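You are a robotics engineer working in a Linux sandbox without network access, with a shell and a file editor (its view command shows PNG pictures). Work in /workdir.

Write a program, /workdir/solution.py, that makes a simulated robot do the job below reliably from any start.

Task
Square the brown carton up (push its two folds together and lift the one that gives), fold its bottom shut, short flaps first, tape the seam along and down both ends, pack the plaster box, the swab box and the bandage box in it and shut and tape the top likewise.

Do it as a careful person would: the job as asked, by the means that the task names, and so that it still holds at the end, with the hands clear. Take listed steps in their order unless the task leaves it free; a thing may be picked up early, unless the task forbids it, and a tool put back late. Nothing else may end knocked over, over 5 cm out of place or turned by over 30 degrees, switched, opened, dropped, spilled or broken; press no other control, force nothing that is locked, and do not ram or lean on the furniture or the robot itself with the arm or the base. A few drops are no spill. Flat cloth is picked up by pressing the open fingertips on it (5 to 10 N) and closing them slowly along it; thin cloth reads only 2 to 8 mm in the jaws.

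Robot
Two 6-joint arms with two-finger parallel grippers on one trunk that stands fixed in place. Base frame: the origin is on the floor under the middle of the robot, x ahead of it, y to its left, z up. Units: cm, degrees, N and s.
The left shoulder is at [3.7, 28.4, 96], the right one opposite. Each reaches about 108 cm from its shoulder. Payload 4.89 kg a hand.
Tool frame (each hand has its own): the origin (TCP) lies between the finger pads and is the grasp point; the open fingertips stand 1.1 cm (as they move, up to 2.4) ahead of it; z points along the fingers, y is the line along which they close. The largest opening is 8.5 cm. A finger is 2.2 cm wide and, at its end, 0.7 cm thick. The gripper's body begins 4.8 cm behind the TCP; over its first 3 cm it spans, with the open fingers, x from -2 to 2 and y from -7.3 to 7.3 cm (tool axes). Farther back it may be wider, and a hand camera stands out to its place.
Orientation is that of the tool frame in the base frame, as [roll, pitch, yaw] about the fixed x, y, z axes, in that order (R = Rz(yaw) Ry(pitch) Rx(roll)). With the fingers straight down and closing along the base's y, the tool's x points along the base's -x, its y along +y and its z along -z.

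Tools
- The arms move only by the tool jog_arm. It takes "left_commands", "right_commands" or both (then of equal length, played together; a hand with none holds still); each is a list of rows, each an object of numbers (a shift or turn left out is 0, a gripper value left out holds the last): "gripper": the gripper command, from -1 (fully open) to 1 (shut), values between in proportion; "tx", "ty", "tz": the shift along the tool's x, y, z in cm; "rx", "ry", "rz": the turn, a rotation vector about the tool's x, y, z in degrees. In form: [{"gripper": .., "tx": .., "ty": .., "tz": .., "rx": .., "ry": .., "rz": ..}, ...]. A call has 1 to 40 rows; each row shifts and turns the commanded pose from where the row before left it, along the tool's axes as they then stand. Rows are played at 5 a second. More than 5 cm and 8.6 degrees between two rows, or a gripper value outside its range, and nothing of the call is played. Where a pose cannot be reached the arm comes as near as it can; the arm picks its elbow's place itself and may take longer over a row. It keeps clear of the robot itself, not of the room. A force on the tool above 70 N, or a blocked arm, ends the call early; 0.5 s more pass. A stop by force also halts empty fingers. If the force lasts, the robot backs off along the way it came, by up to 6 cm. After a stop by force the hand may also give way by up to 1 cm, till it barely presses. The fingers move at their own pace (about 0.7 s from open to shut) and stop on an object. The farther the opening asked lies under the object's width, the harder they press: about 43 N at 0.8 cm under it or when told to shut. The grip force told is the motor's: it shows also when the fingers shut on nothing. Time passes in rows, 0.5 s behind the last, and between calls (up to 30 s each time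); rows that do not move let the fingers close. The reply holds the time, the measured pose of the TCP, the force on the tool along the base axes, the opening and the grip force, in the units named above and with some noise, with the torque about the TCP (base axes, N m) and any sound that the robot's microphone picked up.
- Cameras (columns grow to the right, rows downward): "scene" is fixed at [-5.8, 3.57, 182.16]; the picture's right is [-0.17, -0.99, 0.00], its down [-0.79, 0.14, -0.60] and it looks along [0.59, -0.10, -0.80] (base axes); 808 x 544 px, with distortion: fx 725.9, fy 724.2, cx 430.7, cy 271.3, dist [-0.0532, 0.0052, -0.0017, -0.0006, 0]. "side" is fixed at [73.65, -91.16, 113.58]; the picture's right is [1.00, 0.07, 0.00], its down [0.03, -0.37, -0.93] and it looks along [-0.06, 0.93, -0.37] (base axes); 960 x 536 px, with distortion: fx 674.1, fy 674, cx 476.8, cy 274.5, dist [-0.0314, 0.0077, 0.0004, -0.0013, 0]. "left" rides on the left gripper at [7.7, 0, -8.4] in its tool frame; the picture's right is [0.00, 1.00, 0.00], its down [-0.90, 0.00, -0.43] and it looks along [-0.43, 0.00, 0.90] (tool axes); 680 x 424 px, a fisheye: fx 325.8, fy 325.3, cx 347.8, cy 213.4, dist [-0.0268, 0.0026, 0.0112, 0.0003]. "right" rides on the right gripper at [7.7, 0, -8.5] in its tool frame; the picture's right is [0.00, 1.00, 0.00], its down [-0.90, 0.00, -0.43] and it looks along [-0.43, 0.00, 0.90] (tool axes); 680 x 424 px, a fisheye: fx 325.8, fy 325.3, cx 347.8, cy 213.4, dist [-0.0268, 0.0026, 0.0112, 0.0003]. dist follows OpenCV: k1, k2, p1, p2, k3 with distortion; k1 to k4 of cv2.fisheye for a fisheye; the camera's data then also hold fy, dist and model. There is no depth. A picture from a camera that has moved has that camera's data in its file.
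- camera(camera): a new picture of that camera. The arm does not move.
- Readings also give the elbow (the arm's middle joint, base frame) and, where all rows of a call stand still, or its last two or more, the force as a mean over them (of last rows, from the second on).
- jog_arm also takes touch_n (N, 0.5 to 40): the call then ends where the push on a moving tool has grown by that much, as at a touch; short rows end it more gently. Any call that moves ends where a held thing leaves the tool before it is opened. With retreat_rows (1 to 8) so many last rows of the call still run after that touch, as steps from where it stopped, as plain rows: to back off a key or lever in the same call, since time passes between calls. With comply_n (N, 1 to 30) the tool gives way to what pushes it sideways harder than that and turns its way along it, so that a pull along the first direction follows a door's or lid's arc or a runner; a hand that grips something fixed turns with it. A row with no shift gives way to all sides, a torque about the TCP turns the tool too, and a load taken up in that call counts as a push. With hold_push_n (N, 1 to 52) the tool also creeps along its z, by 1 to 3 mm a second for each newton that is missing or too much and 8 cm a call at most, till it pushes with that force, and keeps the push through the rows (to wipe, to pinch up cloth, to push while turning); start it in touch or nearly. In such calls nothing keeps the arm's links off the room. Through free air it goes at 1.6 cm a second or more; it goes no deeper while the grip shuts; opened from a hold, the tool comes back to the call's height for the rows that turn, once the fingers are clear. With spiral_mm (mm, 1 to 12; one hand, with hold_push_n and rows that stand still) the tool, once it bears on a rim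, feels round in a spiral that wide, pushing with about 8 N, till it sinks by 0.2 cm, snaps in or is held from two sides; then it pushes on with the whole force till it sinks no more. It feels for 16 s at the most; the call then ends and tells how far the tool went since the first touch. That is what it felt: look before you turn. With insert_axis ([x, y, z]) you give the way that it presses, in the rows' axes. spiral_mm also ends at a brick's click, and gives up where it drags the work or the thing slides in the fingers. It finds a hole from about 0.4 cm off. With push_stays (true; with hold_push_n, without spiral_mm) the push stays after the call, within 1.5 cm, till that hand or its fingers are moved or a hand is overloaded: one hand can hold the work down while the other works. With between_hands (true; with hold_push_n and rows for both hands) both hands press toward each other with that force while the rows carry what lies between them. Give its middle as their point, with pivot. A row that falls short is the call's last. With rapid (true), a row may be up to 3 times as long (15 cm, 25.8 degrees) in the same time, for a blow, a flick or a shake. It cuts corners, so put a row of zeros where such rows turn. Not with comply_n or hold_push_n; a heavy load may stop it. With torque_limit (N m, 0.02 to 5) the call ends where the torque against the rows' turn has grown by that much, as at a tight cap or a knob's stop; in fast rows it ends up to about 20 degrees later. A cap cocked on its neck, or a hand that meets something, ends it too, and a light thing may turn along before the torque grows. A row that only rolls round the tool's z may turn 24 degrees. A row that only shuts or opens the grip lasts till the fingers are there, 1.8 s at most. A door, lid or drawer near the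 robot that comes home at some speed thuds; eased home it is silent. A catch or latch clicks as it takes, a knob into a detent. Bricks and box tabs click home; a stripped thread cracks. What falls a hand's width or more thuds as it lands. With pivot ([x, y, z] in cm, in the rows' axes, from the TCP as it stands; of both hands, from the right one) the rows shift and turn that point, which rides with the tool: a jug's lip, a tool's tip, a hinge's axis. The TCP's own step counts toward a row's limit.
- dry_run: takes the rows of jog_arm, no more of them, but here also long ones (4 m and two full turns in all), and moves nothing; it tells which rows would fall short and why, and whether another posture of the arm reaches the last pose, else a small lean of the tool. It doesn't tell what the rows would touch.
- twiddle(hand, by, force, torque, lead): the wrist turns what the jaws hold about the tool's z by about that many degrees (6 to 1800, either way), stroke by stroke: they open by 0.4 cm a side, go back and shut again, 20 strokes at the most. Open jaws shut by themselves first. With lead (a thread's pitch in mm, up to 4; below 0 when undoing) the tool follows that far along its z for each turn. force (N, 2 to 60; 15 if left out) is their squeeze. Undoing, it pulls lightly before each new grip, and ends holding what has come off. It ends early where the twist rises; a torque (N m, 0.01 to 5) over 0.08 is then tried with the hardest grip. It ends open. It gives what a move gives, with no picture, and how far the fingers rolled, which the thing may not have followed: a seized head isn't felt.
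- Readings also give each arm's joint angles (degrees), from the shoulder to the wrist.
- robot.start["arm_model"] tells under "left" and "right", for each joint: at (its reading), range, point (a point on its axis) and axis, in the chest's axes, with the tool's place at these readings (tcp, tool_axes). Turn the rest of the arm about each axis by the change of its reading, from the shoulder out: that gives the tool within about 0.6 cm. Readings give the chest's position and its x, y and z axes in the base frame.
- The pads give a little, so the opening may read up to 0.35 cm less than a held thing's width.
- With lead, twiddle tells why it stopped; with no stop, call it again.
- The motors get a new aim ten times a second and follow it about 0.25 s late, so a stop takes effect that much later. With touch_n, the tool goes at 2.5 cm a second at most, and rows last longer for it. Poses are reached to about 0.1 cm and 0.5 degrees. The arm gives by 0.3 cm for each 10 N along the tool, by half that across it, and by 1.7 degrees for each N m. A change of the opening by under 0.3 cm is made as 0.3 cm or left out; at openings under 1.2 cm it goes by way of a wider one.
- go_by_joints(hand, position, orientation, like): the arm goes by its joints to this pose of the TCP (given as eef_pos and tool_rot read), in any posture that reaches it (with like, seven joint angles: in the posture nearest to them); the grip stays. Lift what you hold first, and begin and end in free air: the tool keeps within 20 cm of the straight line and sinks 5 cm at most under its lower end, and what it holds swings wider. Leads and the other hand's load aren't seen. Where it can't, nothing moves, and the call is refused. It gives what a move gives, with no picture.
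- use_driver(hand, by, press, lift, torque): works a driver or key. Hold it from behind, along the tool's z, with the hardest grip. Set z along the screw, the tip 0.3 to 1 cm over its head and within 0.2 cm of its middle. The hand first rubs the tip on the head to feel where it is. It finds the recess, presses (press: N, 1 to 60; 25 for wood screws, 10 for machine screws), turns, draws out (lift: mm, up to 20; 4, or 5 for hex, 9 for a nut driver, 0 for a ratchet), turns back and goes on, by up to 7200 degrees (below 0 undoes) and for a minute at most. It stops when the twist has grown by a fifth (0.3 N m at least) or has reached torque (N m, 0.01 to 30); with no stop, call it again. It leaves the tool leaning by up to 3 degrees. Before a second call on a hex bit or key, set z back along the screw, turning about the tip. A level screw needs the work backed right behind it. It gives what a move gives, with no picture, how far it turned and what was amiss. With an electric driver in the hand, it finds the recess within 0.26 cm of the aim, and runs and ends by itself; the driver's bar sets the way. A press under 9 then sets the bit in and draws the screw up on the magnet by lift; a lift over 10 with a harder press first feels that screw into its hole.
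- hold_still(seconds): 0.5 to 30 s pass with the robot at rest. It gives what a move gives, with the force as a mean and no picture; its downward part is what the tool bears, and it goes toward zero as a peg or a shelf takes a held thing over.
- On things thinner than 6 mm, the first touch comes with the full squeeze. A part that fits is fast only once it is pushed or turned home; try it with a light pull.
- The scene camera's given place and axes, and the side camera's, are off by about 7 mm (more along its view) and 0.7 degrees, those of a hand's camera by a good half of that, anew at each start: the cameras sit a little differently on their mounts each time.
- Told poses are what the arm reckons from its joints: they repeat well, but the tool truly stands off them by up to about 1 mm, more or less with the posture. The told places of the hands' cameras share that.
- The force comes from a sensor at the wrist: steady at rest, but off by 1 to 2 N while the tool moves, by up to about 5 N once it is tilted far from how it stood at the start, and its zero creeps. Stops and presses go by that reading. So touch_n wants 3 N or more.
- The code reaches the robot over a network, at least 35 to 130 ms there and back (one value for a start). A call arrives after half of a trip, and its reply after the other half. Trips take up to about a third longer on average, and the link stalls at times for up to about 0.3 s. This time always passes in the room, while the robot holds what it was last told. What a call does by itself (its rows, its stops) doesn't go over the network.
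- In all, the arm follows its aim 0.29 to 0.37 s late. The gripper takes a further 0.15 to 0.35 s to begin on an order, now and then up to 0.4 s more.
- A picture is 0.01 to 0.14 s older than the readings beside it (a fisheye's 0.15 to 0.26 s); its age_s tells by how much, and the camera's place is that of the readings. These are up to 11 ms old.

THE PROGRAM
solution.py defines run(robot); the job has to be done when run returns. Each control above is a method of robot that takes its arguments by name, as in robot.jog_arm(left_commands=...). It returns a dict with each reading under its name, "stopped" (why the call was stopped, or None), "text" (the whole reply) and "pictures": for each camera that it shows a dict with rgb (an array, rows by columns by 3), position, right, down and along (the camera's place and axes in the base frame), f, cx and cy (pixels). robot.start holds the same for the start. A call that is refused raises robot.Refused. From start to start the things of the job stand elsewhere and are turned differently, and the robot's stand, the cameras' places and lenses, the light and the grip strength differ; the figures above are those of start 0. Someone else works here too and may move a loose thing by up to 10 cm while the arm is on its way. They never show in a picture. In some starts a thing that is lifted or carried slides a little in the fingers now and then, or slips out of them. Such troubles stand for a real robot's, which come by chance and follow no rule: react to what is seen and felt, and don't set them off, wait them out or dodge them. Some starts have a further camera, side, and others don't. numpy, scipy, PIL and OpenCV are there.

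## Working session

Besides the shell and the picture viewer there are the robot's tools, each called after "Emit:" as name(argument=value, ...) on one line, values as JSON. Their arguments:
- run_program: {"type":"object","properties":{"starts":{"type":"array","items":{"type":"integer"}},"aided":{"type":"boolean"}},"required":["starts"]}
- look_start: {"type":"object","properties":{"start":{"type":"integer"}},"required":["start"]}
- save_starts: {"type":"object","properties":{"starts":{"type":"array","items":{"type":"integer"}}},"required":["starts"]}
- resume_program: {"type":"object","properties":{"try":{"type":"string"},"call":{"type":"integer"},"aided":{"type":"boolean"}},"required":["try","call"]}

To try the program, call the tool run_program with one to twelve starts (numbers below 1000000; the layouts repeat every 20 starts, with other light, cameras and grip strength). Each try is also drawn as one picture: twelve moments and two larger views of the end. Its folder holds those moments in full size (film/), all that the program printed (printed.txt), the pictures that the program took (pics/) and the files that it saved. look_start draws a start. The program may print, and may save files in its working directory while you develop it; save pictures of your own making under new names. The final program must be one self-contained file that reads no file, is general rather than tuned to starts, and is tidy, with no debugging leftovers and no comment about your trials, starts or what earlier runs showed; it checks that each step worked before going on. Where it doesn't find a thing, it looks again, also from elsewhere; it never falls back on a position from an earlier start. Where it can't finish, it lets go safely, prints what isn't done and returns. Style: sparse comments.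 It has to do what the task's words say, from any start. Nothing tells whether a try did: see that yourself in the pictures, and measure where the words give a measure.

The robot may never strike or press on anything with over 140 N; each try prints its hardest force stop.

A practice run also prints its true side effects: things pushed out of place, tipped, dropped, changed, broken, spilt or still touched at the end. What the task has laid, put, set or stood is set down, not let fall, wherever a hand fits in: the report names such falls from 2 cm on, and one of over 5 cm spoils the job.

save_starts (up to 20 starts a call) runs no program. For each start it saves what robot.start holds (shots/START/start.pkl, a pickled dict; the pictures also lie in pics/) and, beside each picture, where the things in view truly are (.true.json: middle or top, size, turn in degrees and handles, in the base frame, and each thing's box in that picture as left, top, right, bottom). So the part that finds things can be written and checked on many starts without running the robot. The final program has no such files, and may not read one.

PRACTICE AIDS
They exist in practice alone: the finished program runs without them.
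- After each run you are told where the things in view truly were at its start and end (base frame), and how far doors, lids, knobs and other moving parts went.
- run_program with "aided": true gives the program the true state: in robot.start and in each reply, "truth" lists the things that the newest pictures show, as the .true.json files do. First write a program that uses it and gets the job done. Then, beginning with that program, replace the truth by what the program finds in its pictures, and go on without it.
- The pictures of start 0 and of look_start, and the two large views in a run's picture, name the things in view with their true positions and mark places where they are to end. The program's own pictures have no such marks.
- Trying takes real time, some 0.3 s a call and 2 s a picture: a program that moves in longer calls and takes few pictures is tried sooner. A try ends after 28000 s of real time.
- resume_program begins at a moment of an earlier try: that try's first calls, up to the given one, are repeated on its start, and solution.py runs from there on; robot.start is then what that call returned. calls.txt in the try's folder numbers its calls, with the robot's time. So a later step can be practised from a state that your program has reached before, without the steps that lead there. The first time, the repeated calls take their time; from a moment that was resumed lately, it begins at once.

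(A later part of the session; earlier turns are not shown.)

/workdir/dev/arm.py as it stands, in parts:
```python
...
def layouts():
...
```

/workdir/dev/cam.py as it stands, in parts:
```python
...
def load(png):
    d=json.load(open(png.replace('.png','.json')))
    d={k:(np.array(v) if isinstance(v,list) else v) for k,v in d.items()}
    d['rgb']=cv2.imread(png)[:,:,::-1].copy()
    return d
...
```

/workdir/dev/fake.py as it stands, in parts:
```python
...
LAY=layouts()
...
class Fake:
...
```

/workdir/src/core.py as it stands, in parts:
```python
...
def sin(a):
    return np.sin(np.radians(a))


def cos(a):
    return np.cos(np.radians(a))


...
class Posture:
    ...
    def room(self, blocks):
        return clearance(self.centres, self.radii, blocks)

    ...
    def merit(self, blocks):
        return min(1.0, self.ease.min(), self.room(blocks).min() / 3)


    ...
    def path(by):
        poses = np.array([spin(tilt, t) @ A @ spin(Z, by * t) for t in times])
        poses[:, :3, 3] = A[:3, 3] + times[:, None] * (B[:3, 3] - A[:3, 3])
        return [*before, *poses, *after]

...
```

```bash
cd /workdir; cat dev/fake.py dev/arm.py dev/cam.py; cat src/lay.py | head -c 1500; ls runs | tail -5; python3 - <<'E'
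import sys; sys.path.insert(0,'dev')
from arm import *
for i,L in enumerate(layouts()):
    print(i,L)
E
```

```text
"""kinematic stand-in for the robot: follows rows exactly"""
import pickle,numpy as np,sys
from scipy.spatial.transform import Rotation as Rot
sys.path.insert(0,'/workdir/dev')
from arm import layouts
LAY=layouts()
for i,T in enumerate(LAY):
    if 'red tape gun' not in T:
        c=T['brown carton']; a=np.radians(-45); p=np.array(c['centre'][:2])+41*np.array([np.cos(a),np.sin(a)])+5*np.array([-np.sin(a),np.cos(a)])
        T['red tape gun']={'name':'red tape gun','centre':[*p,74.9],'yaw':45,'size':[30.7,12.5,5.8]}
class Fake:
    class Refused(Exception): pass
    def __init__(s,i):
        s.start=pickle.load(open(f'/workdir/shots/{i}/start.pkl','rb')); s.start['truth']=list(LAY[i].values()); s.now={k:v for k,v in s.start.items() if k!='pictures'}; s.rows=0; s.log={'left':[],'right':[]}
    def jog_arm(s,left_commands=None,right_commands=None,**kw):
        for h,rows in(('left',left_commands),('right',right_commands)):
            p=np.array(s.now[h+'_eef_pos'],float); R=Rot.from_euler('xyz',s.now[h+'_tool_rot'],degrees=True)
            for r in rows or [{}]*len(left_commands or right_commands):
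                t=[r.get(k,0) for k in('tx','ty','tz')]; w=[r.get(k,0) for k in('rx','ry','rz')]
                assert np.linalg.norm(t)<=5 and np.linalg.norm(w)<=8.6
                p=p+R.apply(t); R=R*Rot.from_rotvec(w,degrees=True); T=np.eye(4); T[:3,:3]=R.as_matrix(); T[:3,3]=p; s.log[h].append(T)
            s.now[h+'_eef_pos']=p; s.now[h+'_tool_rot']=R.as_euler('xyz',degrees=True)
        if 'touch_n' in kw:
            for h,rows in(('left',left_commands),('right',right_commands)):
                if rows:
                    k=min(len(rows)-1,5); T=s.log[h][-k-1]; s.now[h+'_eef_pos']=T[:3,3]
        s.rows+=len(left_commands or right_commands); s.now.update(stopped=None,text='')
        return dict(s.now)
    def camera(s,camera): return dict(s.now)
import numpy as np, json, glob
from scipy.spatial.transform import Rotation as Rot
UP=np.array([0,0,1.])
def unit(v):
    v=np.asarray(v,float); return v/np.linalg.norm(v)
def rotv(v): return Rot.from_rotvec(np.asarray(v,float),degrees=True).as_matrix()
def frame(z,y):
    z=unit(z); y=np.asarray(y,float); y=unit(y-z*(y@z)); return np.column_stack([np.cross(y,z),y,z])
def framex(z,x): return frame(z,np.cross(z,x))
UPPER,FORE,SIDE,WRIST,HAND=42.5,39.2,13.4,10.0,24.2
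def ik(hand,p,R):
    sg=1 if hand=='right' else -1
    z=R[:,2]; S=np.array([6,-42*sg,96.]); W=p-HAND*z-S
    rho=np.hypot(W[0],W[1])
    if rho<SIDE+1: return None
    psi=np.arctan2(W[1],W[0])-sg*np.arcsin(SIDE/rho)
    r=np.array([np.cos(psi),np.sin(psi),0]); n=np.array([-r[1],r[0],0])
    q6=np.arccos(np.clip(sg*z@n,-1,1))
    g=np.arctan2(-z@r,-z[2]); w=np.cos(g)*r-np.sin(g)*UP
    a,c=(W-WRIST*w)@r,(W-WRIST*w)[2]
    ce=(a*a+c*c-UPPER**2-FORE**2)/(2*UPPER*FORE)
    if abs(ce)>1: return None
    q4=np.arccos(ce); q2=np.arctan2(a,c)-np.arctan2(FORE*np.sin(q4),UPPER+FORE*ce)
    q7=sg*np.arctan2(np.cross(-w,R[:,0])@z,-w@R[:,0])
    E=S+UPPER*(np.sin(q2)*r+np.cos(q2)*UP); W1=S+a*r+c*UP; W2=W1+sg*SIDE*n; W3=S+W
    o=sg*13.8*n
    sp=[(S+o+(E-S)*t,6) for t in np.linspace(0,1,7)]+[(E+(W1-E)*t,5.8-1.3*t) for t in np.linspace(0,1,8)]
    sp+=[(W1+(W2-W1)*t,4.6) for t in(.5,1)]+[(W2+w*t,4.6) for t in(-2.5,5)]+[(W3+z*t,4.6) for t in(-2.5,0,5)]
    sp+=[(p+R@np.array(x[:3]),x[3]) for x in[(0,0,-14,4),(8,0,-10.2,2.9),(-4,0,-10.5,2.5),(0,5.3,-8,2),(0,-5.3,-8,2),(0,0,-8,3)]]
    return np.degrees([sg*psi,q2,q4,q2+q4-g,q6,q7]),np.array([s[0] for s in sp]),np.array([s[1] for s in sp])
def layouts():
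    out=[]
    for i in range(20):
        T={}
        for f in glob.glob(f'/workdir/shots/{i}/**/*.true.json',recursive=True):
            d=json.load(open(f)); d=d['things'] if isinstance(d,dict) else d
            for t in d: T[t['name']]=t
        out.append(T)
    return out
def room(C,r,O,B):
    Q=(C-O)@B
    lf=np.where(Q[:,2]-26.6>-.45*(Q[:,1]-25.5)*-1*-1+0,0,0)
    d=np.array([0,12,26.6])/np.hypot(12,26.6); t=np.clip((Q-[0,13.5,0])@d,0,29.2)
    D=Q-[0,13.5,0]-t[:,None]*d; D[:,0]=np.maximum(np.abs(Q[:,0]-8)-27,0)
    leaf=np.linalg.norm(D,axis=1)-r
    wall=31-Q[:,1]-r
    table=np.hypot(np.maximum(Q[:,2],0),np.maximum(-14-Q[:,1],0))-r
    beam=np.hypot(np.maximum(C[:,2]-80,0),np.maximum(C[:,0]-16,0))-r
    return np.array([leaf.min(),wall.min(),table.min(),beam[7:].min()])
def report(name,seq,lay=range(20),L=layouts(),origin=7.5):
    """seq: list of {hand:(p,R)} in the carton's frame (origin: middle of the flat carton)"""
    print('==',name); worst={}
    for i in lay:
        c=L[i]['brown carton']; B=rotv(UP*c['yaw']); O=np.array([*c['centre'][:2],72.]); q={'left':[],'right':[]}; rm=[];aa=[99]; bad=False
        for s in seq:
            k={h:ik(h,O+B@(p+[origin,0,0]),B@R) for h,(p,R) in s.items()}
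            if any(x is None for x in k.values()): bad=True; continue
            for h,x in k.items(): q[h].append(x[0]); rm.append(room(x[1],x[2],O,B))
            if len(k)==2:
                a,b=k['left'],k['right']; aa.append((np.linalg.norm(a[1][:,None]-b[1],axis=2)-a[2][:,None]-b[2]).min())
        if bad: print('  layout',i,'UNREACHABLE'); continue
        def upd(k,v):
            if k not in worst or v<worst[k][0]: worst[k]=(round(float(v),1),i)
        for k,v in zip(('leaf','wall','table','beam'),np.min(rm,0)): upd(k,v)
        upd('arms',min(aa))
        for h in q:
            if not q[h]: continue
            Q=np.array(q[h]); q7=np.unwrap(Q[:,5],period=360)
            upd(h[0]+'q7',175-np.abs(q7).max()); upd(h[0]+'q6',np.minimum(Q[:,4],180-Q[:,4]).min()); upd(h[0]+'ext',Q[:,2].min()); upd(h[0]+'fold',164-Q[:,2].max()); upd(h[0]+'q5',min(273-Q[:,3].max(),Q[:,3].min()+66))
    print('  ',' '.join(f'{k}={v[0]}@{v[1]}' for k,v in worst.items()))
import numpy as np, cv2, json, pickle
def load(png):
    d=json.load(open(png.replace('.png','.json')))
    d={k:(np.array(v) if isinstance(v,list) else v) for k,v in d.items()}
    d['rgb']=cv2.imread(png)[:,:,::-1].copy()
    return d
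def project(c,P):
    P=np.asarray(P,float); Q=P-c['position']
    x=Q@c['right'];y=Q@c['down'];z=Q@c['along']
    k=c.get('dist')
    if c.get('model')=='fisheye':
        r=np.hypot(x,y)+1e-9; t=np.arctan2(r,z); t2=t*t
        td=t*(1+t2*(k[0]+t2*(k[1]+t2*(k[2]+t2*k[3]))))
        u,v=x/r*td,y/r*td
    else:
        a,b=x/z,y/z; r2=a*a+b*b
        if k is None: k=np.zeros(5)
        g=1+r2*(k[0]+r2*(k[1]+r2*k[4]))
        u=a*g+2*k[2]*a*b+k[3]*(r2+2*a*a); v=b*g+k[2]*(r2+2*b*b)+2*k[3]*a*b
    return np.stack([c['f']*u+c['cx'],c.get('fy',c['f'])*v+c['cy']],-1)
def ray(c,uv):
    uv=np.asarray(uv,float)
    u=(uv[...,0]-c['cx'])/c['f']; v=(uv[...,1]-c['cy'])/c.get('fy',c['f'])
    k=c.get('dist')
    if c.get('model')=='fisheye':
        td=np.hypot(u,v)+1e-9; t=td.copy()
        for _ in range(10):
            t2=t*t; t=td/(1+t2*(k[0]+t2*(k[1]+t2*(k[2]+t2*k[3]))))
        s=np.sin(t)/td; x,y,z=u*s,v*s,np.cos(t)
    else:
        a,b=u.copy(),v.copy()
        for _ in range(10):
            r2=a*a+b*b; g=1+r2*(k[0]+r2*(k[1]+r2*k[4]))
            a,b=(u-2*k[2]*a*b-k[3]*(r2+2*a*a))/g,(v-k[2]*(r2+2*b*b)-2*k[3]*a*b)/g
        x,y,z=a,b,np.ones_like(a)
    d=x[...,None]*c['right']+y[...,None]*c['down']+z[...,None]*c['along']
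    return d/np.linalg.norm(d,axis=-1,keepdims=True)
def onz(c,uv,z):
    d=ray(c,uv); return c['position']+d*((z-c['position'][2])/d[...,2])[...,None]
def plane(c,o,ex,ey,w,h,s):
    u,v=np.meshgrid(np.arange(int(w*s))/s,np.arange(int(h*s))/s)
    P=np.asarray(o)+u[...,None]*np.asarray(ex)+v[...,None]*np.asarray(ey)
    uv=project(c,P).astype(np.float32)
    return cv2.remap(c['rgb'],uv[...,0],uv[...,1],cv2.INTER_CUBIC)

LAY=[{'brown carton': {'centre': [72.1, -14.2, 72.2], 'yaw': -45.0, 'size': [22.0, 9.6, 0.4]}, 'plaster box': {'centre': [44.4, -0.7, 73.6], 'yaw': 177.0, 'size': [9.5, 5.5, 3.2]}, 'swab box': {'centre': [53.0, 6.9, 73.9], 'yaw': -32.0, 'size': [8.5, 5.5, 3.8]}, 'bandage box': {'centre': [67.6, 12.2, 73.8], 'yaw': -40.0, 'size': [8.0, 5.2, 3.6]}}, {'brown carton': {'centre': [52.7, -5.6, 72.2], 'yaw': -51.0, 'size': [22.0, 9.6, 0.4]}, 'plaster box': {'centre': [29.4, 8.2, 73.6], 'yaw': 31.0, 'size': [9.5, 5.5, 3.2]}, 'swab box': {'centre': [42.2, 13.5, 73.9], 'yaw': 50.0, 'size': [8.5, 5.5, 3.8]}, 'bandage box': {'centre': [49.4, 22.9, 73.8], 'yaw': 48.0, 'size': [8.0, 5.2, 3.6]}, 'red tape gun': {'centre': [95.4, -32.1, 74.9], 'yaw': 29.0, 'size': [30.7, 12.5, 5.8]}, 'carton leaflet': {'centre': [81.4, 2.8, 85.3], 'yaw': -43.0, 'size': [42.0, 19.3, 26.5]}}, {'brown carton': {'centre': [65.0, -7.1, 72.2], 'yaw': -45.0, 'size': [22.0, 9.6, 0.4]}, 'plaster box': {'centre': [43.1, 3.3, 73.6], 'yaw': -44.0, 'size': [9.5, 5.5, 3.2]}, 'swab box': {'centre': [52.0, 8.6, 73.9], 'yaw': 106.0, 'size': [8.5, 5.5, 3.8]}, 'bandage box': {'centre': [60.0, 17.1, 73.8], 'yaw': -28.0, 'size': [8.0, 5.2, 3.6]}}, {'brown carton': {'centre': [40.9, -14.1, 72.2], 'yaw': -99.0, 'size': [22.0, 9.6, 0.4]}, 'plaster box': {'centre': [31.5, 13.5, 73.6], 'yaw': -103.0, 'size': [9.5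, 5.5, 3.2]}, 'swab box': {'centre': [41.6, 7.4, 73.9], 'yaw': -87.0, 'size': [8.5, 5.5, 3.8]}, 'bandage box': {'centre': 022_start13
023_start13
024_start13
025_start13
026_start13
0 {'brown carton': {'name': 'brown carton', 'centre': [72.1, -14.2, 72.2], 'size': [22.0, 9.6, 0.4], 'yaw': -45.0, 'tilt': 0, 'foot_top_z': [72.0, 72.3], 'box': [142, 207, 191, 252]}, 'plaster box': {'name': 'plaster box', 'centre': [44.4, -0.7, 73.6], 'size': [9.5, 5.5, 3.2], 'yaw': 177.0, 'tilt': 0, 'foot_top_z': [72.0, 75.2], 'box': [134, 40, 209, 134]}, 'brown carton inside': {'name': 'brown carton inside', 'top': [69.1, -17.1, 79.8], 'size': [20.8, 13.8], 'yaw': -45.0}, 'swab box': {'name': 'swab box', 'centre': [53.0, 6.9, 73.9], 'size': [8.5, 5.5, 3.8], 'yaw': -32.0, 'tilt': 0, 'foot_top_z': [72.0, 75.8], 'box': [195, 107, 274, 199]}, 'bandage box': {'name': 'bandage box', 'centre': [67.6, 12.2, 73.8], 'size': [8.0, 5.2, 3.6], 'yaw': -40.0, 'tilt': 0, 'foot_top_z': [72.0, 75.6], 'box': [251, 222, 321, 294]}, 'brown carton back bottom flap': {'name': 'brown carton back bottom flap', 'centre': [76.6, -30.9, 73.1], 'handles': [[77.0, -35.5, 73.1]], 'moves': 'turns', 'axis': [0.71, -0.71, 0.0], 'pivot': [79.3, -28.2, 73.1], 'now': 0.0, 'shut_open': [90.0, 0.0], 'box': [60, 237, 118, 326]}, 'brown carton right bottom flap': {'name': 'brown carton right bottom flap', 'centre': [79.3, -33.1, 72.4], 'handles': [[75.5, -33.5, 72.4]], 'moves': 'turns', 'axis': [-0.71, 0.71, -0.03], 'pivot': [82.0, -30.4, 72.4], 'now': -0.0, 'shut_open': [90.0, 0.0]}, 'brown carton front bottom flap': {'name': 'brown carton front bottom flap', 'centre': [66.0, -20.3, 72.2], 'handles': [[61.4, -19.9, 72.2]], 'moves': 'turns', 'axis': [-0.71, 0.71, 0.0], 'pivot': [68.7, -17.6, 72.2], 'now': 0.0, 'shut_open': [90.0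, 0.0], 'box': [85, 175, 144, 270]}, 'brown carton back wall': {'name': 'brown carton back wall', 'centre': [82.7, -24.8, 73.1], 'moves': 'turns', 'axis': [-0.71, -0.71, 0.0], 'pivot': [90.5, -32.5, 72.9], 'now': 178.0, 'shut_open': [90.0, 0.0], 'box': [83, 262, 160, 351]}, 'brown carton left bottom flap': {'name': 'brown carton left bottom flap', 'centre': [63.8, -17.5, 72.8], 'handles': [[63.4, -21.3, 72.9]], 'moves': 'turns', 'axis': [0.71, -0.71, 0.03], 'pivot': [66.5, -14.8, 72.8], 'now': 0.0, 'shut_open': [90.0, 0.0], 'box': [84, 178, 145, 271]}, 'brown carton right wall': {'name': 'brown carton right wall', 'centre': [85.2, -27.3, 72.4], 'moves': 'turns', 'axis': [-0.71, -0.71, 0.0], 'pivot': [79.9, -21.9, 72.3], 'now': 2.0, 'shut_open': [90.0, 0.0]}, 'brown carton left wall': {'name': 'brown carton left wall', 'centre': [69.6, -11.7, 72.8], 'moves': 'turns', 'axis': [-0.71, -0.71, 0.0], 'pivot': [74.9, -17.0, 72.9], 'now': 2.0, 'shut_open': [90.0, 0.0], 'box': [111, 211, 192, 305]}, 'brown carton back top flap': {'name': 'brown carton back top flap', 'centre': [88.8, -18.7, 73.1], 'handles': [[90.9, -16.5, 73.1]], 'moves': 'turns', 'axis': [-0.71, 0.71, 0.0], 'pivot': [86.1, -21.4, 73.1], 'now': 0.0, 'shut_open': [90.0, 0.0], 'box': [127, 299, 187, 350]}, 'brown carton right top flap': {'name': 'brown carton right top flap', 'centre': [91.0, -21.4, 72.4], 'handles': [[93.1, -19.3, 72.4]], 'moves': 'turns', 'axis': [0.71, -0.71, 0.03], 'pivot': [88.3, -24.1, 72.4], 'now': -0.0, 'shut_open': [90.0, 0.0]}, 'brown carton front top flap': {'name': 'brown carton front top flap', 'centre': [78.2, -8.1, 72.2], 'handles': [[80.3, -6.0, 72.2]], 'moves': 'turns', 'axis': [0.71, -0.71, 0.0], 'pivot': [75.5, -10.8, 72.2], 'now': 0.0, 'shut_open': [90.0, 0.0], 'box': [149, 250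, 226, 331]}, 'brown carton left top flap': {'name': 'brown carton left top flap', 'centre': [75.4, -5.9, 72.8], 'handles': [[77.5, -3.7, 72.8]], 'moves': 'turns', 'axis': [-0.71, 0.71, -0.03], 'pivot': [72.7, -8.6, 72.8], 'now': 0.0, 'shut_open': [90.0, 0.0], 'box': [148, 248, 225, 330]}}
1 {'brown carton': {'name': 'brown carton', 'centre': [52.7, -5.6, 72.2], 'size': [22.0, 9.6, 0.4], 'yaw': -51.0, 'tilt': 0, 'foot_top_z': [72.0, 72.3], 'box': [111, 15, 190, 163]}, 'plaster box': {'name': 'plaster box', 'centre': [29.4, 8.2, 73.6], 'size': [9.5, 5.5, 3.2], 'yaw': 31.0, 'tilt': 0, 'foot_top_z': [72.0, 75.2], 'box': [114, -138, 254, -14]}, 'brown carton inside': {'name': 'brown carton inside', 'top': [49.4, -8.2, 79.8], 'size': [20.8, 13.8], 'yaw': -51.0}, 'swab box': {'name': 'swab box', 'centre': [42.2, 13.5, 73.9], 'size': [8.5, 5.5, 3.8], 'yaw': 50.0, 'tilt': 0, 'foot_top_z': [72.0, 75.8], 'box': [166, -45, 281, 60]}, 'bandage box': {'name': 'bandage box', 'centre': [49.4, 22.9, 73.8], 'size': [8.0, 5.2, 3.6], 'yaw': 48.0, 'tilt': 0, 'foot_top_z': [72.0, 75.6], 'box': [261, 18, 359, 109]}, 'brown carton right wall': {'name': 'brown carton right wall', 'centre': [64.2, -20.1, 72.4], 'moves': 'turns', 'axis': [-0.78, -0.62, 0.0], 'pivot': [59.5, -14.2, 72.3], 'now': 2.0, 'shut_open': [90.0, 0.0]}, 'brown carton right bottom flap': {'name': 'brown carton right bottom flap', 'centre': [57.8, -25.2, 72.4], 'handles': [[53.9, -25.2, 72.4]], 'moves': 'turns', 'axis': [-0.62, 0.78, -0.03], 'pivot': [60.8, -22.8, 72.4], 'now': -0.0, 'shut_open': [90.0, 0.0]}, 'brown carton back wall': {'name': 'brown carton back wall', 'centre': [62.0, -17.3, 73.1], 'moves': 'turns', 'axis': [-0.78, -0.62, 0.0], 'pivot': [68.9, -25.9, 72.9], 'now': 178.0, 'shut_open': [90.0, 0.0], 'box': [37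, 103, 121, 246]}, 'brown carton back bottom flap': {'name': 'brown carton back bottom flap', 'centre': [55.3, -22.7, 73.1], 'handles': [[55.2, -27.3, 73.1]], 'moves': 'turns', 'axis': [0.62, -0.78, 0.0], 'pivot': [58.3, -20.3, 73.1], 'now': 0.0, 'shut_open': [90.0, 0.0], 'box': [15, 71, 85, 203]}, 'brown carton right top flap': {'name': 'brown carton right top flap', 'centre': [70.7, -14.9, 72.4], 'handles': [[73.0, -13.1, 72.4]], 'moves': 'turns', 'axis': [0.62, -0.78, 0.03], 'pivot': [67.7, -17.3, 72.4], 'now': -0.0, 'shut_open': [90.0, 0.0]}, 'brown carton back top flap': {'name': 'brown carton back top flap', 'centre': [68.8, -11.9, 73.1], 'handles': [[71.1, -10.1, 73.1]], 'moves': 'turns', 'axis': [-0.62, 0.78, 0.0], 'pivot': [65.8, -14.3, 73.1], 'now': 0.0, 'shut_open': [90.0, 0.0], 'box': [70, 159, 148, 279]}, 'brown carton left top flap': {'name': 'brown carton left top flap', 'centre': [57.0, 2.3, 72.8], 'handles': [[59.3, 4.1, 72.8]], 'moves': 'turns', 'axis': [-0.62, 0.78, -0.03], 'pivot': [54.0, -0.1, 72.8], 'now': 0.0, 'shut_open': [90.0, 0.0], 'box': [110, 71, 215, 197]}, 'red tape gun': {'name': 'red tape gun', 'centre': [95.4, -32.1, 74.9], 'size': [30.7, 12.5, 5.8], 'yaw': 29.0, 'tilt': 0, 'foot_top_z': [72.0, 77.8], 'handles': [[88.1, -38.1, 74.9]], 'box': [28, 277, 118, 373]}, 'brown carton front top flap': {'name': 'brown carton front top flap', 'centre': [59.4, -0.2, 72.2], 'handles': [[61.8, 1.6, 72.2]], 'moves': 'turns', 'axis': [0.62, -0.78, 0.0], 'pivot': [56.5, -2.6, 72.2], 'now': 0.0, 'shut_open': [90.0, 0.0], 'box': [112, 75, 218, 224]}, 'carton leaflet': {'name': 'carton leaflet', 'centre': [81.4, 2.8, 85.3], 'size': [42.0, 19.3, 26.5], 'yaw': -43.0, 'tilt': 0, 'foot_top_z': [72.0, 98.5], 'box': [100, 152, 335, 501]}, 'brown carton front bottom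 flap': {'name': 'brown carton front bottom flap', 'centre': [45.9, -11.0, 72.2], 'handles': [[41.4, -10.0, 72.2]], 'moves': 'turns', 'axis': [-0.62, 0.78, 0.0], 'pivot': [48.9, -8.6, 72.2], 'now': 0.0, 'shut_open': [90.0, 0.0], 'box': [48, -16, 147, 121]}}
< truncated lines 152-166 >
...'axis': [0.71, -0.71, 0.0], 'pivot': [75.8, -17.6, 73.1], 'now': 0.0, 'shut_open': [90.0, 0.0], 'box': [77, 178, 141, 285]}, 'brown carton right bottom flap': {'name': 'brown carton right bottom flap', 'centre': [75.8, -22.5, 72.4], 'handles': [[72.0, -22.9, 72.4]], 'moves': 'turns', 'axis': [-0.71, 0.71, -0.03], 'pivot': [78.5, -19.8, 72.4], 'now': -0.0, 'shut_open': [90.0, 0.0]}, 'brown carton back wall': {'name': 'brown carton back wall', 'centre': [79.2, -14.2, 73.1], 'moves': 'turns', 'axis': [-0.71, -0.71, 0.0], 'pivot': [86.9, -21.9, 72.9], 'now': 178.0, 'shut_open': [90.0, 0.0], 'box': [100, 208, 189, 318]}, 'brown carton right wall': {'name': 'brown carton right wall', 'centre': [81.7, -16.7, 72.4], 'moves': 'turns', 'axis': [-0.71, -0.71, 0.0], 'pivot': [76.3, -11.3, 72.3], 'now': 2.0, 'shut_open': [90.0, 0.0]}, 'brown carton front bottom flap': {'name': 'brown carton front bottom flap', 'centre': [62.5, -9.7, 72.2], 'handles': [[57.8, -9.2, 72.2]], 'moves': 'turns', 'axis': [-0.71, 0.71, 0.0], 'pivot': [65.2, -7.0, 72.2], 'now': 0.0, 'shut_open': [90.0, 0.0], 'box': [108, 99, 188, 209]}, 'brown carton left bottom flap': {'name': 'brown carton left bottom flap', 'centre': [60.2, -6.9, 72.8], 'handles': [[59.8, -10.7, 72.9]], 'moves': 'turns', 'axis': [0.71, -0.71, 0.03], 'pivot': [62.9, -4.2, 72.8], 'now': 0.0, 'shut_open': [90.0, 0.0], 'box': [108, 101, 189, 210]}, 'brown carton right top flap': {'name': 'brown carton right top flap', 'centre': [87.5, -10.8, 72.4], 'handles':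 [[89.6, -8.7, 72.4]], 'moves': 'turns', 'axis': [0.71, -0.71, 0.03], 'pivot': [84.8, -13.5, 72.4], 'now': -0.0, 'shut_open': [90.0, 0.0]}, 'brown carton back top flap': {'name': 'brown carton back top flap', 'centre': [85.3, -8.0, 73.1], 'handles': [[87.4, -5.9, 73.1]], 'moves': 'turns', 'axis': [-0.71, 0.71, 0.0], 'pivot': [82.6, -10.7, 73.1], 'now': 0.0, 'shut_open': [90.0, 0.0], 'box': [135, 246, 220, 338]}, 'brown carton left wall': {'name': 'brown carton left wall', 'centre': [66.1, -1.1, 72.8], 'moves': 'turns', 'axis': [-0.71, -0.71, 0.0], 'pivot': [71.4, -6.4, 72.9], 'now': 2.0, 'shut_open': [90.0, 0.0], 'box': [141, 135, 234, 248]}, 'red tape gun': {'name': 'red tape gun', 'centre': [100.0, -29.3, 74.9], 'size': [30.7, 12.5, 5.8], 'yaw': 45.0, 'tilt': 0, 'foot_top_z': [72.0, 77.8], 'handles': [[94.6, -37.2, 74.9]], 'box': [60, 295, 150, 358]}, 'brown carton left top flap': {'name': 'brown carton left top flap', 'centre': [71.9, 4.8, 72.8], 'handles': [[74.0, 6.9, 72.8]], 'moves': 'turns', 'axis': [-0.71, 0.71, -0.03], 'pivot': [69.2, 2.1, 72.8], 'now': 0.0, 'shut_open': [90.0, 0.0], 'box': [181, 181, 272, 277]}}
17 {'brown carton': {'name': 'brown carton', 'centre': [65.9, -0.8, 72.2], 'size': [22.0, 9.6, 0.4], 'yaw': -29.0, 'tilt': 0, 'foot_top_z': [72.0, 72.3], 'box': [133, 136, 194, 262]}, 'plaster box': {'name': 'plaster box', 'centre': [47.0, 14.1, 73.6], 'size': [9.5, 5.5, 3.2], 'yaw': 133.0, 'tilt': 0, 'foot_top_z': [72.0, 75.2], 'box': [165, 27, 264, 130]}, 'brown carton inside': {'name': 'brown carton inside', 'top': [63.9, -4.5, 79.8], 'size': [20.8, 13.8], 'yaw': -29.0}, 'swab box': {'name': 'swab box', 'centre': [56.0, 19.3, 73.9], 'size': [8.5, 5.5, 3.8], 'yaw': -48.0, 'tilt': 0, 'foot_top_z': [72.0, 75.8], 'box': [215, 108, 306, 198]}, 'bandage box':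 {'name': 'bandage box', 'centre': [57.7, 33.7, 73.8], 'size': [8.0, 5.2, 3.6], 'yaw': 83.0, 'tilt': 0, 'foot_top_z': [72.0, 75.6], 'box': [349, 135, 429, 195]}, 'brown carton left bottom flap': {'name': 'brown carton left bottom flap', 'centre': [58.8, -6.3, 72.8], 'handles': [[59.5, -10.1, 72.9]], 'moves': 'turns', 'axis': [0.87, -0.49, 0.03], 'pivot': [60.7, -3.0, 72.8], 'now': 0.0, 'shut_open': [90.0, 0.0], 'box': [85, 120, 138, 230]}, 'brown carton front bottom flap': {'name': 'brown carton front bottom flap', 'centre': [61.7, -8.4, 72.2], 'handles': [[57.1, -9.2, 72.2]], 'moves': 'turns', 'axis': [-0.87, 0.49, 0.0], 'pivot': [63.6, -5.0, 72.2], 'now': 0.0, 'shut_open': [90.0, 0.0], 'box': [86, 119, 137, 232]}, 'brown carton left wall': {'name': 'brown carton left wall', 'centre': [62.9, 0.9, 72.8], 'moves': 'turns', 'axis': [-0.49, -0.87, 0.0], 'pivot': [69.4, -2.8, 72.9], 'now': 2.0, 'shut_open': [90.0, 0.0], 'box': [119, 139, 190, 259]}, 'brown carton back bottom flap': {'name': 'brown carton back bottom flap', 'centre': [74.8, -15.7, 73.1], 'handles': [[76.4, -20.1, 73.1]], 'moves': 'turns', 'axis': [0.87, -0.49, 0.0], 'pivot': [76.6, -12.4, 73.1], 'now': 0.0, 'shut_open': [90.0, 0.0], 'box': [78, 210, 123, 315]}, 'brown carton left top flap': {'name': 'brown carton left top flap', 'centre': [66.9, 8.1, 72.8], 'handles': [[68.4, 10.7, 72.8]], 'moves': 'turns', 'axis': [-0.87, 0.49, -0.03], 'pivot': [65.1, 4.7, 72.8], 'now': 0.0, 'shut_open': [90.0, 0.0], 'box': [163, 173, 238, 279]}, 'brown carton right bottom flap': {'name': 'brown carton right bottom flap', 'centre': [78.0, -17.1, 72.4], 'handles': [[74.5, -18.5, 72.4]], 'moves': 'turns', 'axis': [-0.87, 0.49, -0.03], 'pivot': [79.9, -13.8, 72.4], 'now': -0.0, 'shut_open': [90.0, 0.0]}, 'brown carton back wall':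 {'name': 'brown carton back wall', 'centre': [79.0, -8.2, 73.1], 'moves': 'turns', 'axis': [-0.49, -0.87, 0.0], 'pivot': [88.6, -13.6, 72.9], 'now': 178.0, 'shut_open': [90.0, 0.0], 'box': [104, 229, 174, 341]}, 'brown carton front top flap': {'name': 'brown carton front top flap', 'centre': [70.2, 6.7, 72.2], 'handles': [[71.7, 9.3, 72.2]], 'moves': 'turns', 'axis': [0.87, -0.49, 0.0], 'pivot': [68.3, 3.3, 72.2], 'now': 0.0, 'shut_open': [90.0, 0.0], 'box': [166, 175, 241, 281]}, 'brown carton right wall': {'name': 'brown carton right wall', 'centre': [82.1, -10.0, 72.4], 'moves': 'turns', 'axis': [-0.49, -0.87, 0.0], 'pivot': [75.5, -6.3, 72.3], 'now': 2.0, 'shut_open': [90.0, 0.0]}, 'brown carton back top flap': {'name': 'brown carton back top flap', 'centre': [83.2, -0.7, 73.1], 'handles': [[84.7, 1.9, 73.1]], 'moves': 'turns', 'axis': [-0.87, 0.49, 0.0], 'pivot': [81.4, -4.0, 73.1], 'now': 0.0, 'shut_open': [90.0, 0.0], 'box': [142, 259, 206, 347]}, 'brown carton right top flap': {'name': 'brown carton right top flap', 'centre': [86.1, -2.8, 72.4], 'handles': [[87.6, -0.2, 72.4]], 'moves': 'turns', 'axis': [0.87, -0.49, 0.03], 'pivot': [84.2, -6.1, 72.4], 'now': -0.0, 'shut_open': [90.0, 0.0]}}
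18 {'brown carton': {'name': 'brown carton', 'centre': [75.6, -10.6, 72.2], 'size': [22.0, 9.6, 0.4], 'yaw': -45.0, 'tilt': 0, 'foot_top_z': [72.0, 72.3], 'box': [170, 174, 228, 226]}, 'plaster box': {'name': 'plaster box', 'centre': [52.7, 2.5, 73.6], 'size': [9.5, 5.5, 3.2], 'yaw': -45.0, 'tilt': 0, 'foot_top_z': [72.0, 75.2], 'box': [169, 23, 272, 130]}, 'brown carton inside': {'name': 'brown carton inside', 'top': [72.7, -13.6, 79.8], 'size': [20.8, 13.8], 'yaw': -45.0}, 'swab box': {'name': 'swab box', 'centre': [59.5, 10.3, 73.9], 'size': [8.5, 5.5, 3.8], 'yaw': 141.0, 'tilt': 0, 'foot_top_z': [72.0, 75.8], 'box': [244, 85, 335, 183]}, 'bandage box': {'name': 'bandage box', 'centre': [63.1, 19.7, 73.8], 'size': [8.0, 5.2, 3.6], 'yaw': -144.0, 'tilt': 0, 'foot_top_z': [72.0, 75.6], 'box': [338, 119, 421, 209]}, 'brown carton back bottom flap': {'name': 'brown carton back bottom flap', 'centre': [80.1, -27.3, 73.1], 'handles': [[80.5, -32.0, 73.1]], 'moves': 'turns', 'axis': [0.71, -0.71, 0.0], 'pivot': [82.8, -24.6, 73.1], 'now': 0.0, 'shut_open': [90.0, 0.0], 'box': [68, 217, 136, 319]}, 'brown carton right bottom flap': {'name': 'brown carton right bottom flap', 'centre': [82.9, -29.5, 72.4], 'handles': [[79.1, -29.9, 72.4]], 'moves': 'turns', 'axis': [-0.71, 0.71, -0.03], 'pivot': [85.6, -26.8, 72.4], 'now': -0.0, 'shut_open': [90.0, 0.0]}, 'brown carton front bottom flap': {'name': 'brown carton front bottom flap', 'centre': [69.5, -16.7, 72.2], 'handles': [[64.9, -16.3, 72.2]], 'moves': 'turns', 'axis': [-0.71, 0.71, 0.0], 'pivot': [72.2, -14.0, 72.2], 'now': 0.0, 'shut_open': [90.0, 0.0], 'box': [99, 137, 173, 249]}, 'brown carton back wall': {'name': 'brown carton back wall', 'centre': [86.2, -21.2, 73.1], 'moves': 'turns', 'axis': [-0.71, -0.71, 0.0], 'pivot':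 [94.0, -29.0, 72.9], 'now': 178.0, 'shut_open': [90.0, 0.0], 'box': [93, 245, 185, 351]}, 'brown carton left bottom flap': {'name': 'brown carton left bottom flap', 'centre': [67.3, -14.0, 72.8], 'handles': [[66.9, -17.8, 72.9]], 'moves': 'turns', 'axis': [0.71, -0.71, 0.03], 'pivot': [70.0, -11.3, 72.8], 'now': 0.0, 'shut_open': [90.0, 0.0], 'box': [99, 140, 174, 251]}, 'brown carton left top flap': {'name': 'brown carton left top flap', 'centre': [79.0, -2.3, 72.8], 'handles': [[81.1, -0.2, 72.8]], 'moves': 'turns', 'axis': [-0.71, 0.71, -0.03], 'pivot': [76.3, -5.0, 72.8], 'now': 0.0, 'shut_open': [90.0, 0.0], 'box': [173, 225, 269, 306]}, 'brown carton left wall': {'name': 'brown carton left wall', 'centre': [73.1, -8.1, 72.8], 'moves': 'turns', 'axis': [-0.71, -0.71, 0.0], 'pivot': [78.4, -13.4, 72.9], 'now': 2.0, 'shut_open': [90.0, 0.0], 'box': [132, 176, 227, 290]}, 'brown carton front top flap': {'name': 'brown carton front top flap', 'centre': [81.7, -4.5, 72.2], 'handles': [[83.8, -2.4, 72.2]], 'moves': 'turns', 'axis': [0.71, -0.71, 0.0], 'pivot': [79.0, -7.2, 72.2], 'now': 0.0, 'shut_open': [90.0, 0.0], 'box': [174, 225, 272, 307]}, 'brown carton back top flap': {'name': 'brown carton back top flap', 'centre': [92.3, -15.1, 73.1], 'handles': [[94.4, -13.0, 73.1]], 'moves': 'turns', 'axis': [-0.71, 0.71, 0.0], 'pivot': [89.6, -17.8, 73.1], 'now': 0.0, 'shut_open': [90.0, 0.0], 'box': [130, 283, 201, 358]}, 'carton leaflet': {'name': 'carton leaflet', 'centre': [97.6, 0.7, 85.3], 'size': [42.0, 19.3, 26.5], 'yaw': -45.0, 'tilt': 0, 'foot_top_z': [72.0, 98.5], 'box': [147, 249, 390, 505]}}
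19 {'brown carton': {'name': 'brown carton', 'centre': [73.1, -19.6, 72.2], 'size': [22.0, 9.6, 0.4], 'yaw': -39.0, 'tilt': 0, 'foot_top_z': [72.0, 72.3], 'box': [138, 194, 183, 231]}, 'plaster box': {'name': 'plaster box', 'centre': [44.0, 1.6, 73.6], 'size': [9.5, 5.5, 3.2], 'yaw': -109.0, 'tilt': 0, 'foot_top_z': [72.0, 75.2], 'box': [177, 36, 265, 110]}, 'brown carton inside': {'name': 'brown carton inside', 'top': [70.5, -22.9, 79.8], 'size': [20.8, 13.8], 'yaw': -39.0}, 'swab box': {'name': 'swab box', 'centre': [52.5, 8.1, 73.9], 'size': [8.5, 5.5, 3.8], 'yaw': -39.0, 'tilt': 0, 'foot_top_z': [72.0, 75.8], 'box': [232, 91, 309, 173]}, 'bandage box': {'name': 'bandage box', 'centre': [61.9, 16.1, 73.8], 'size': [8.0, 5.2, 3.6], 'yaw': -72.0, 'tilt': 0, 'foot_top_z': [72.0, 75.6], 'box': [297, 170, 367, 228]}, 'brown carton left bottom flap': {'name': 'brown carton left bottom flap', 'centre': [65.2, -23.9, 72.8], 'handles': [[65.2, -27.7, 72.9]], 'moves': 'turns', 'axis': [0.78, -0.62, 0.03], 'pivot': [67.6, -20.9, 72.8], 'now': 0.0, 'shut_open': [90.0, 0.0], 'box': [91, 171, 140, 257]}, 'brown carton front bottom flap': {'name': 'brown carton front bottom flap', 'centre': [67.7, -26.4, 72.2], 'handles': [[63.1, -26.5, 72.2]], 'moves': 'turns', 'axis': [-0.78, 0.62, 0.0], 'pivot': [70.1, -23.4, 72.2], 'now': 0.0, 'shut_open': [90.0, 0.0], 'box': [91, 169, 139, 257]}, 'brown carton left wall': {'name': 'brown carton left wall', 'centre': [70.4, -17.4, 72.8], 'moves': 'turns', 'axis': [-0.62, -0.78, 0.0], 'pivot': [76.2, -22.1, 72.9], 'now': 2.0, 'shut_open': [90.0, 0.0], 'box': [116, 196, 183, 287]}, 'brown carton back bottom flap': {'name': 'brown carton back bottom flap', 'centre': [79.4, -35.7, 73.1], 'handles': [[80.4, -40.3, 73.1]], 'moves': 'turns', 'axis': [0.78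, -0.62, 0.0], 'pivot': [81.8, -32.7, 73.1], 'now': 0.0, 'shut_open': [90.0, 0.0], 'box': [73, 233, 121, 318]}, 'brown carton right bottom flap': {'name': 'brown carton right bottom flap', 'centre': [82.4, -37.6, 72.4], 'handles': [[78.7, -38.4, 72.4]], 'moves': 'turns', 'axis': [-0.78, 0.62, -0.03], 'pivot': [84.8, -34.6, 72.4], 'now': -0.0, 'shut_open': [90.0, 0.0]}, 'brown carton back wall': {'name': 'brown carton back wall', 'centre': [84.8, -29.0, 73.1], 'moves': 'turns', 'axis': [-0.62, -0.78, 0.0], 'pivot': [93.4, -35.8, 72.9], 'now': 178.0, 'shut_open': [90.0, 0.0], 'box': [95, 253, 162, 339]}, 'brown carton left top flap': {'name': 'brown carton left top flap', 'centre': [75.5, -11.0, 72.8], 'handles': [[77.4, -8.7, 72.8]], 'moves': 'turns', 'axis': [-0.78, 0.62, -0.03], 'pivot': [73.1, -14.0, 72.8], 'now': 0.0, 'shut_open': [90.0, 0.0], 'box': [150, 228, 219, 308]}, 'brown carton front top flap': {'name': 'brown carton front top flap', 'centre': [78.5, -12.9, 72.2], 'handles': [[80.4, -10.5, 72.2]], 'moves': 'turns', 'axis': [0.78, -0.62, 0.0], 'pivot': [76.1, -15.9, 72.2], 'now': 0.0, 'shut_open': [90.0, 0.0], 'box': [152, 229, 222, 310]}, 'brown carton right wall': {'name': 'brown carton right wall', 'centre': [87.6, -31.2, 72.4], 'moves': 'turns', 'axis': [-0.62, -0.78, 0.0], 'pivot': [81.7, -26.5, 72.3], 'now': 2.0, 'shut_open': [90.0, 0.0]}, 'brown carton back top flap': {'name': 'brown carton back top flap', 'centre': [90.2, -22.2, 73.1], 'handles': [[92.1, -19.9, 73.1]], 'moves': 'turns', 'axis': [-0.78, 0.62, 0.0], 'pivot': [87.8, -25.2, 73.1], 'now': 0.0, 'shut_open': [90.0, 0.0], 'box': [129, 282, 192, 347]}, 'brown carton right top flap': {'name': 'brown carton right top flap', 'centre': [92.7, -24.7, 72.4], 'handles': [[94.6, -22.4, 72.4]], 'moves':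 'turns', 'axis': [0.78, -0.62, 0.03], 'pivot': [90.3, -27.7, 72.4], 'now': -0.0, 'shut_open': [90.0, 0.0]}}
```

View /workdir/start0/pics/000_scene.png

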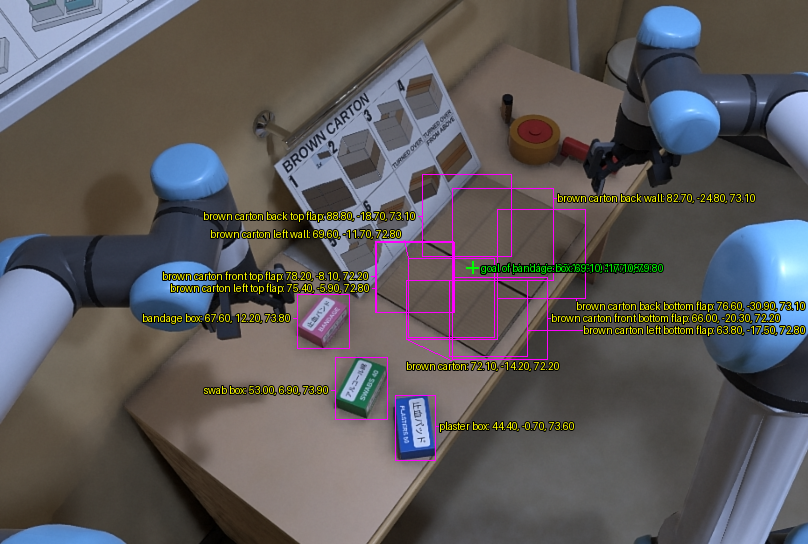

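```bash
cd /workdir; cat > dev/why.py <<'E'
"""why a plan fails: python3 dev/why.py mods 'what' layouts"""
import sys,os; sys.path.insert(0,'/workdir/dev')
from fake import *
import itertools
src=''.join(open(f'/workdir/src/{n}.py').read() for n in sys.argv[1].split(','))
g={}; exec(compile(src,'sol','exec'),g); g['probe']=lambda *a,**k:{}; g['note']=lambda *a:None
g['DEV'].update({k:float(v) for k,v in (p.split('=') for p in os.environ.get('P','').split())})
Job=g['Job']; old=Job.plan
class Done(Exception): pass
def plan(self,what,paths,but=(),more=(),extra=None):
    if sys.argv[2] in what:
        blocks=self.blocks('carton',*but)+list(more)
        names=['beam','table','wall','leaflet']+[n for n in self.loose if n not in ('carton',*but)]+['more']*len(more)
        for hand,(path,*ch) in paths.items():
            R=[]
            for how in itertools.product(*ch):
                p=g['Posture'](hand,path(*how),self.arms.load[hand]); R.append((p.merit(blocks),how,p))
            m,how,p=max(R,key=lambda r:r[0])
            k=p.ease.argmin(); rooms=[p.room([b]) for b in blocks]; j=int(np.argmin([r.min() for r in rooms]))
            print(f'   {hand} merit {m:.2f} {how} ease {p.ease[k]:.2f}@{k}/{len(p.ease)} q={p.q[k].round().astype(int)} room {rooms[j].min():.1f} {names[j]}@{rooms[j].argmin()}')
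        if not os.environ.get('ALL'): raise Done
    try: return old(self,what,paths,but,more,extra)
    except g['Failed']:
        return {h:p[0](*[c[0] for c in p[1:]]) for h,p in paths.items()}
Job.plan=plan
for i in map(int,sys.argv[3:]) if len(sys.argv)>3 else range(20):
    c=LAY[i]['brown carton']; print(i,c['centre'][:2],c['yaw'])
    try: g['run'](Fake(i))
    except Done: pass
E
python3 dev/why.py core,steps,dev,t1 "stand the"; python3 - <<'E'
import sys; sys.path.insert(0,'/workdir/dev')
from fake import *
for i,T in enumerate(LAY):
    c=T['brown carton']; a=np.radians(c['yaw']); R=np.array([[np.cos(a),np.sin(a)],[-np.sin(a),np.cos(a)]])
    s=f"{i:2d} {c['centre'][:2]} {c['yaw']:.0f} "
    for n in ('plaster box','swab box','bandage box','red tape gun','carton leaflet'):
        if n in T:
            p=R@(np.array(T[n]['centre'][:2])-c['centre'][:2]); s+=f" {n[:3]}({p[0]:.0f},{p[1]:.0f},{(T[n]['yaw']-c['yaw']+90)%180-90:.0f})"
    print(s)
E
```

```text
0 [72.1, -14.2] -45.0
   left merit -1.42 (1, 0, -3.5) ease -1.42@0/21 q=[-60  97   0   7 165 -50] room 2.1 table@1
   right merit 0.33 (1, 30, -3.5) ease 0.33@20/21 q=[  9  59  20  54 107 148] room 1.3 table@1
1 [52.7, -5.6] -51.0
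   left merit 1.00 (1, 20, 3.5) ease 1.05@4/21 q=[-68  34  96  91 154 -49] room 4.3 table@1
   right merit 0.82 (-1, 50, 0) ease 0.82@4/21 q=[ -8   7 150 187  62 -40] room 3.0 table@1
2 [65.0, -7.1] -45.0
   left merit 0.56 (1, 20, -3.5) ease 0.90@0/21 q=[-59  79  31  44 148 -73] room 1.7 table@1
   right merit 0.48 (1, 30, 0) ease 0.48@20/21 q=[ 16  57  24  54 104 155] room 2.6 table@1
3 [40.9, -14.1] -99.0
   left merit 0.57 (1, 50, 0) ease 0.57@20/21 q=[ -30   42   57   51   74 -166] room 1.7 beam@0
   right merit -3.68 (1, 40, -3.5) ease -3.18@3/21 q=[  30   98  169  316  110 -144] room -11.0 beam@0
4 [65.0, -18.4] -51.0
   left merit -0.57 (1, 0, -3.5) ease -0.57@0/21 q=[-66  98   0   8 165 -50] room 2.1 table@1
   right merit 0.64 (1, 40, 0) ease 0.64@20/21 q=[  9  57  27  48 109 156] room 2.8 table@1
5 [75.4, -16.9] -51.0
   left merit -1.10 (1, 10, -3.5) ease -1.10@0/21 q=[-59  96   0  29 163 -73] room 2.0 table@1
   right merit 0.47 (-1, 0, 3.5) ease 0.47@0/21 q=[-34  74  93 257  17  50] room 3.2 table@1
6 [71.4, -2.4] -50.0
   left merit 0.94 (1, 30, 0) ease 1.19@1/21 q=[-47  67  55  75 152 -94] room 2.8 table@1
   right merit 0.79 (-1, 10, 0) ease 0.83@0/21 q=[-21  70 106 250  22  35] room 2.4 table@1
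7 [66.7, -10.2] -44.0
   left merit 0.17 (1, 0, -3.5) ease 0.17@1/21 q=[-57  80  37  28 167 -50] room 2.1 table@1
   right merit 0.42 (1, 30, -3.5) ease 0.58@1/21 q=[-21  54 110 163  19 142] room 1.3 table@1
8 [71.5, -13.7] -40.0
   left merit -2.40 (1, 0, -3.5) ease -2.40@0/21 q=[-60  97   0   7 160 -50] room 2.1 table@1
   right merit 0.36 (1, 30, -3.5) ease 0.36@20/21 q=[ 10  59  21  56 109 144] room 1.3 table@1
9 [75.0, -13.7] -35.0
   left merit -4.04 (1, 0, -3.5) ease -4.04@0/21 q=[-58  97   0   7 157 -50] room 2.1 table@1
   right merit 0.18 (1, 20, -3.5) ease 0.18@1/21 q=[-20  63  89 148  13 138] room 1.6 table@1
10 [65.0, 0.0] -45.0
   left merit 1.00 (1, 40, 0) ease 1.08@0/21 q=[-51  72  34  51 135 -84] room 3.0 table@1
   right merit 0.61 (-1, 10, -3.5) ease 0.61@0/21 q=[-19  74 112 256  19  32] room 2.0 table@1
11 [68.1, -10.5] -45.0
   left merit 0.05 (1, 0, -3.5) ease 0.05@1/21 q=[-56  81  36  27 169 -50] room 2.1 table@1
   right merit 0.42 (1, 30, -3.5) ease 0.58@1/21 q=[-21  56 109 166  19 146] room 1.3 table@1
12 [73.0, -10.3] -40.0
   left merit -1.54 (1, 0, -3.5) ease -1.54@0/21 q=[-58  97   0   7 162 -50] room 2.1 table@1
   right merit 0.27 (-1, 0, -3.5) ease 0.27@0/21 q=[-26  80  88 258  14  50] room 2.0 table@1
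13 [65.0, -7.1] -45.0
   left merit 0.56 (1, 20, -3.5) ease 0.90@0/21 q=[-59  79  31  44 148 -73] room 1.7 table@1
   right merit 0.48 (1, 30, 0) ease 0.48@20/21 q=[ 16  57  24  54 104 155] room 2.6 table@1
14 [69.5, -17.9] -37.0
   left merit -4.19 (1, 0, -3.5) ease -4.19@0/21 q=[-62  97   0   7 155 -50] room 2.1 table@1
   right merit 0.45 (1, 30, 0) ease 0.45@20/21 q=[ 10  58  23  58 110 141] room 2.6 table@1
15 [77.5, -16.9] -53.0
   left merit -0.64 (1, 10, -3.5) ease -0.64@0/21 q=[-57  96   0  34 166 -78] room 2.0 table@1
   right merit 0.68 (-1, 0, 3.5) ease 0.68@0/21 q=[-33  74  92 256  20  50] room 3.2 table@1
16 [68.6, -3.6] -45.0
   left merit 0.81 (1, 20, 0) ease 0.81@4/21 q=[-55  44  86 105 158 -63] room 2.7 table@1
   right merit 0.43 (-1, 10, -3.5) ease 0.43@0/21 q=[-22  73 107 247  17  28] room 2.0 table@1
17 [65.9, -0.8] -29.0
   left merit -0.18 (1, -10, -3.5) ease -0.18@0/21 q=[-59 101   0  -6 157 -35] room 1.5 table@1
   right merit 0.21 (1, 20, -3.5) ease 0.21@1/21 q=[-10  64  97 175  13 156] room 1.6 table@1
18 [75.6, -10.6] -45.0
   left merit -0.75 (1, 0, -3.5) ease -0.75@0/21 q=[-57  98   0   8 168 -50] room 2.1 table@1
   right merit 0.59 (-1, 0, 0) ease 0.59@0/21 q=[-26  78  88 256  19  50] room 2.2 table@1
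19 [73.1, -19.6] -39.0
   left merit -4.67 (1, 0, -3.5) ease -4.67@0/21 q=[-61  97   0   7 158 -50] room 2.1 table@1
   right merit 0.42 (1, 30, -3.5) ease 0.48@20/21 q=[  7  58  24  59 111 140] room 1.3 table@1
 0 [72.1, -14.2] -45  pla(-29,-10,42) swa(-28,1,13) ban(-22,15,5) red(41,5,-90)
 1 [52.7, -5.6] -51  pla(-25,-9,82) swa(-21,4,-79) ban(-24,15,-81) red(47,17,80) car(12,28,8)
 2 [65.0, -7.1] -45  pla(-23,-8,1) swa(-20,2,-29) ban(-21,14,17) red(41,5,-90)
 3 [40.9, -14.1] -99  pla(-26,-14,-4) swa(-21,-3,12) ban(-28,7,83) red(41,16,-90) car(5,25,9)
 4 [65.0, -18.4] -51  pla(-34,-5,-72) swa(-26,1,-83) ban(-28,15,-38) red(40,9,-84)
 5 [75.4, -16.9] -51  pla(-30,-13,21) swa(-24,1,81) ban(-35,8,12) red(40,9,-84)
 6 [71.4, -2.4] -50  pla(-34,-10,6) swa(-35,1,-4) ban(-27,14,-82) red(40,9,-85) car(0,25,8)
 7 [66.7, -10.2] -44  pla(-28,-9,-34) swa(-28,3,-71) ban(-27,14,1) red(37,2,-84)
 8 [71.5, -13.7] -40  pla(-37,1,-6) swa(-39,11,24) ban(-36,22,35) red(41,1,85) car(3,28,-5)
 9 [75.0, -13.7] -35  pla(-33,-0,-62) swa(-27,10,-9) ban(-21,20,28) red(41,-2,80)
10 [65.0, 0.0] -45  pla(-24,-9,-80) swa(-28,3,-41) ban(-25,12,0) red(41,5,-90)
11 [68.1, -10.5] -45  pla(-29,-8,-6) swa(-33,2,1) ban(-26,15,-32) red(39,6,-69)
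12 [73.0, -10.3] -40  pla(-28,-4,-7) swa(-32,7,20) ban(-31,19,-58) red(41,1,85)
13 [65.0, -7.1] -45  pla(-25,-7,0) swa(-25,3,0) ban(-22,13,56) red(41,4,-90)
14 [69.5, -17.9] -37  pla(-34,-0,-1) swa(-27,12,-26) ban(-23,23,-22) red(41,-1,82) car(6,27,-8)
15 [77.5, -16.9] -53  pla(-29,-10,48) swa(-35,1,7) ban(-30,12,-7) red(40,11,-82)
16 [68.6, -3.6] -45  pla(-25,-10,36) swa(-29,3,-61) ban(-30,14,-77) red(40,4,-90)
17 [65.9, -0.8] -29  pla(-24,4,-18) swa(-18,13,-19) ban(-24,26,-68) red(41,-6,74)
18 [75.6, -10.6] -45  pla(-25,-7,0) swa(-26,3,6) ban(-30,13,81) red(41,5,-90) car(8,24,0)
19 [73.1, -19.6] -39  pla(-36,-2,-70) swa(-33,9,0) ban(-31,21,-33) red(41,1,84)
```

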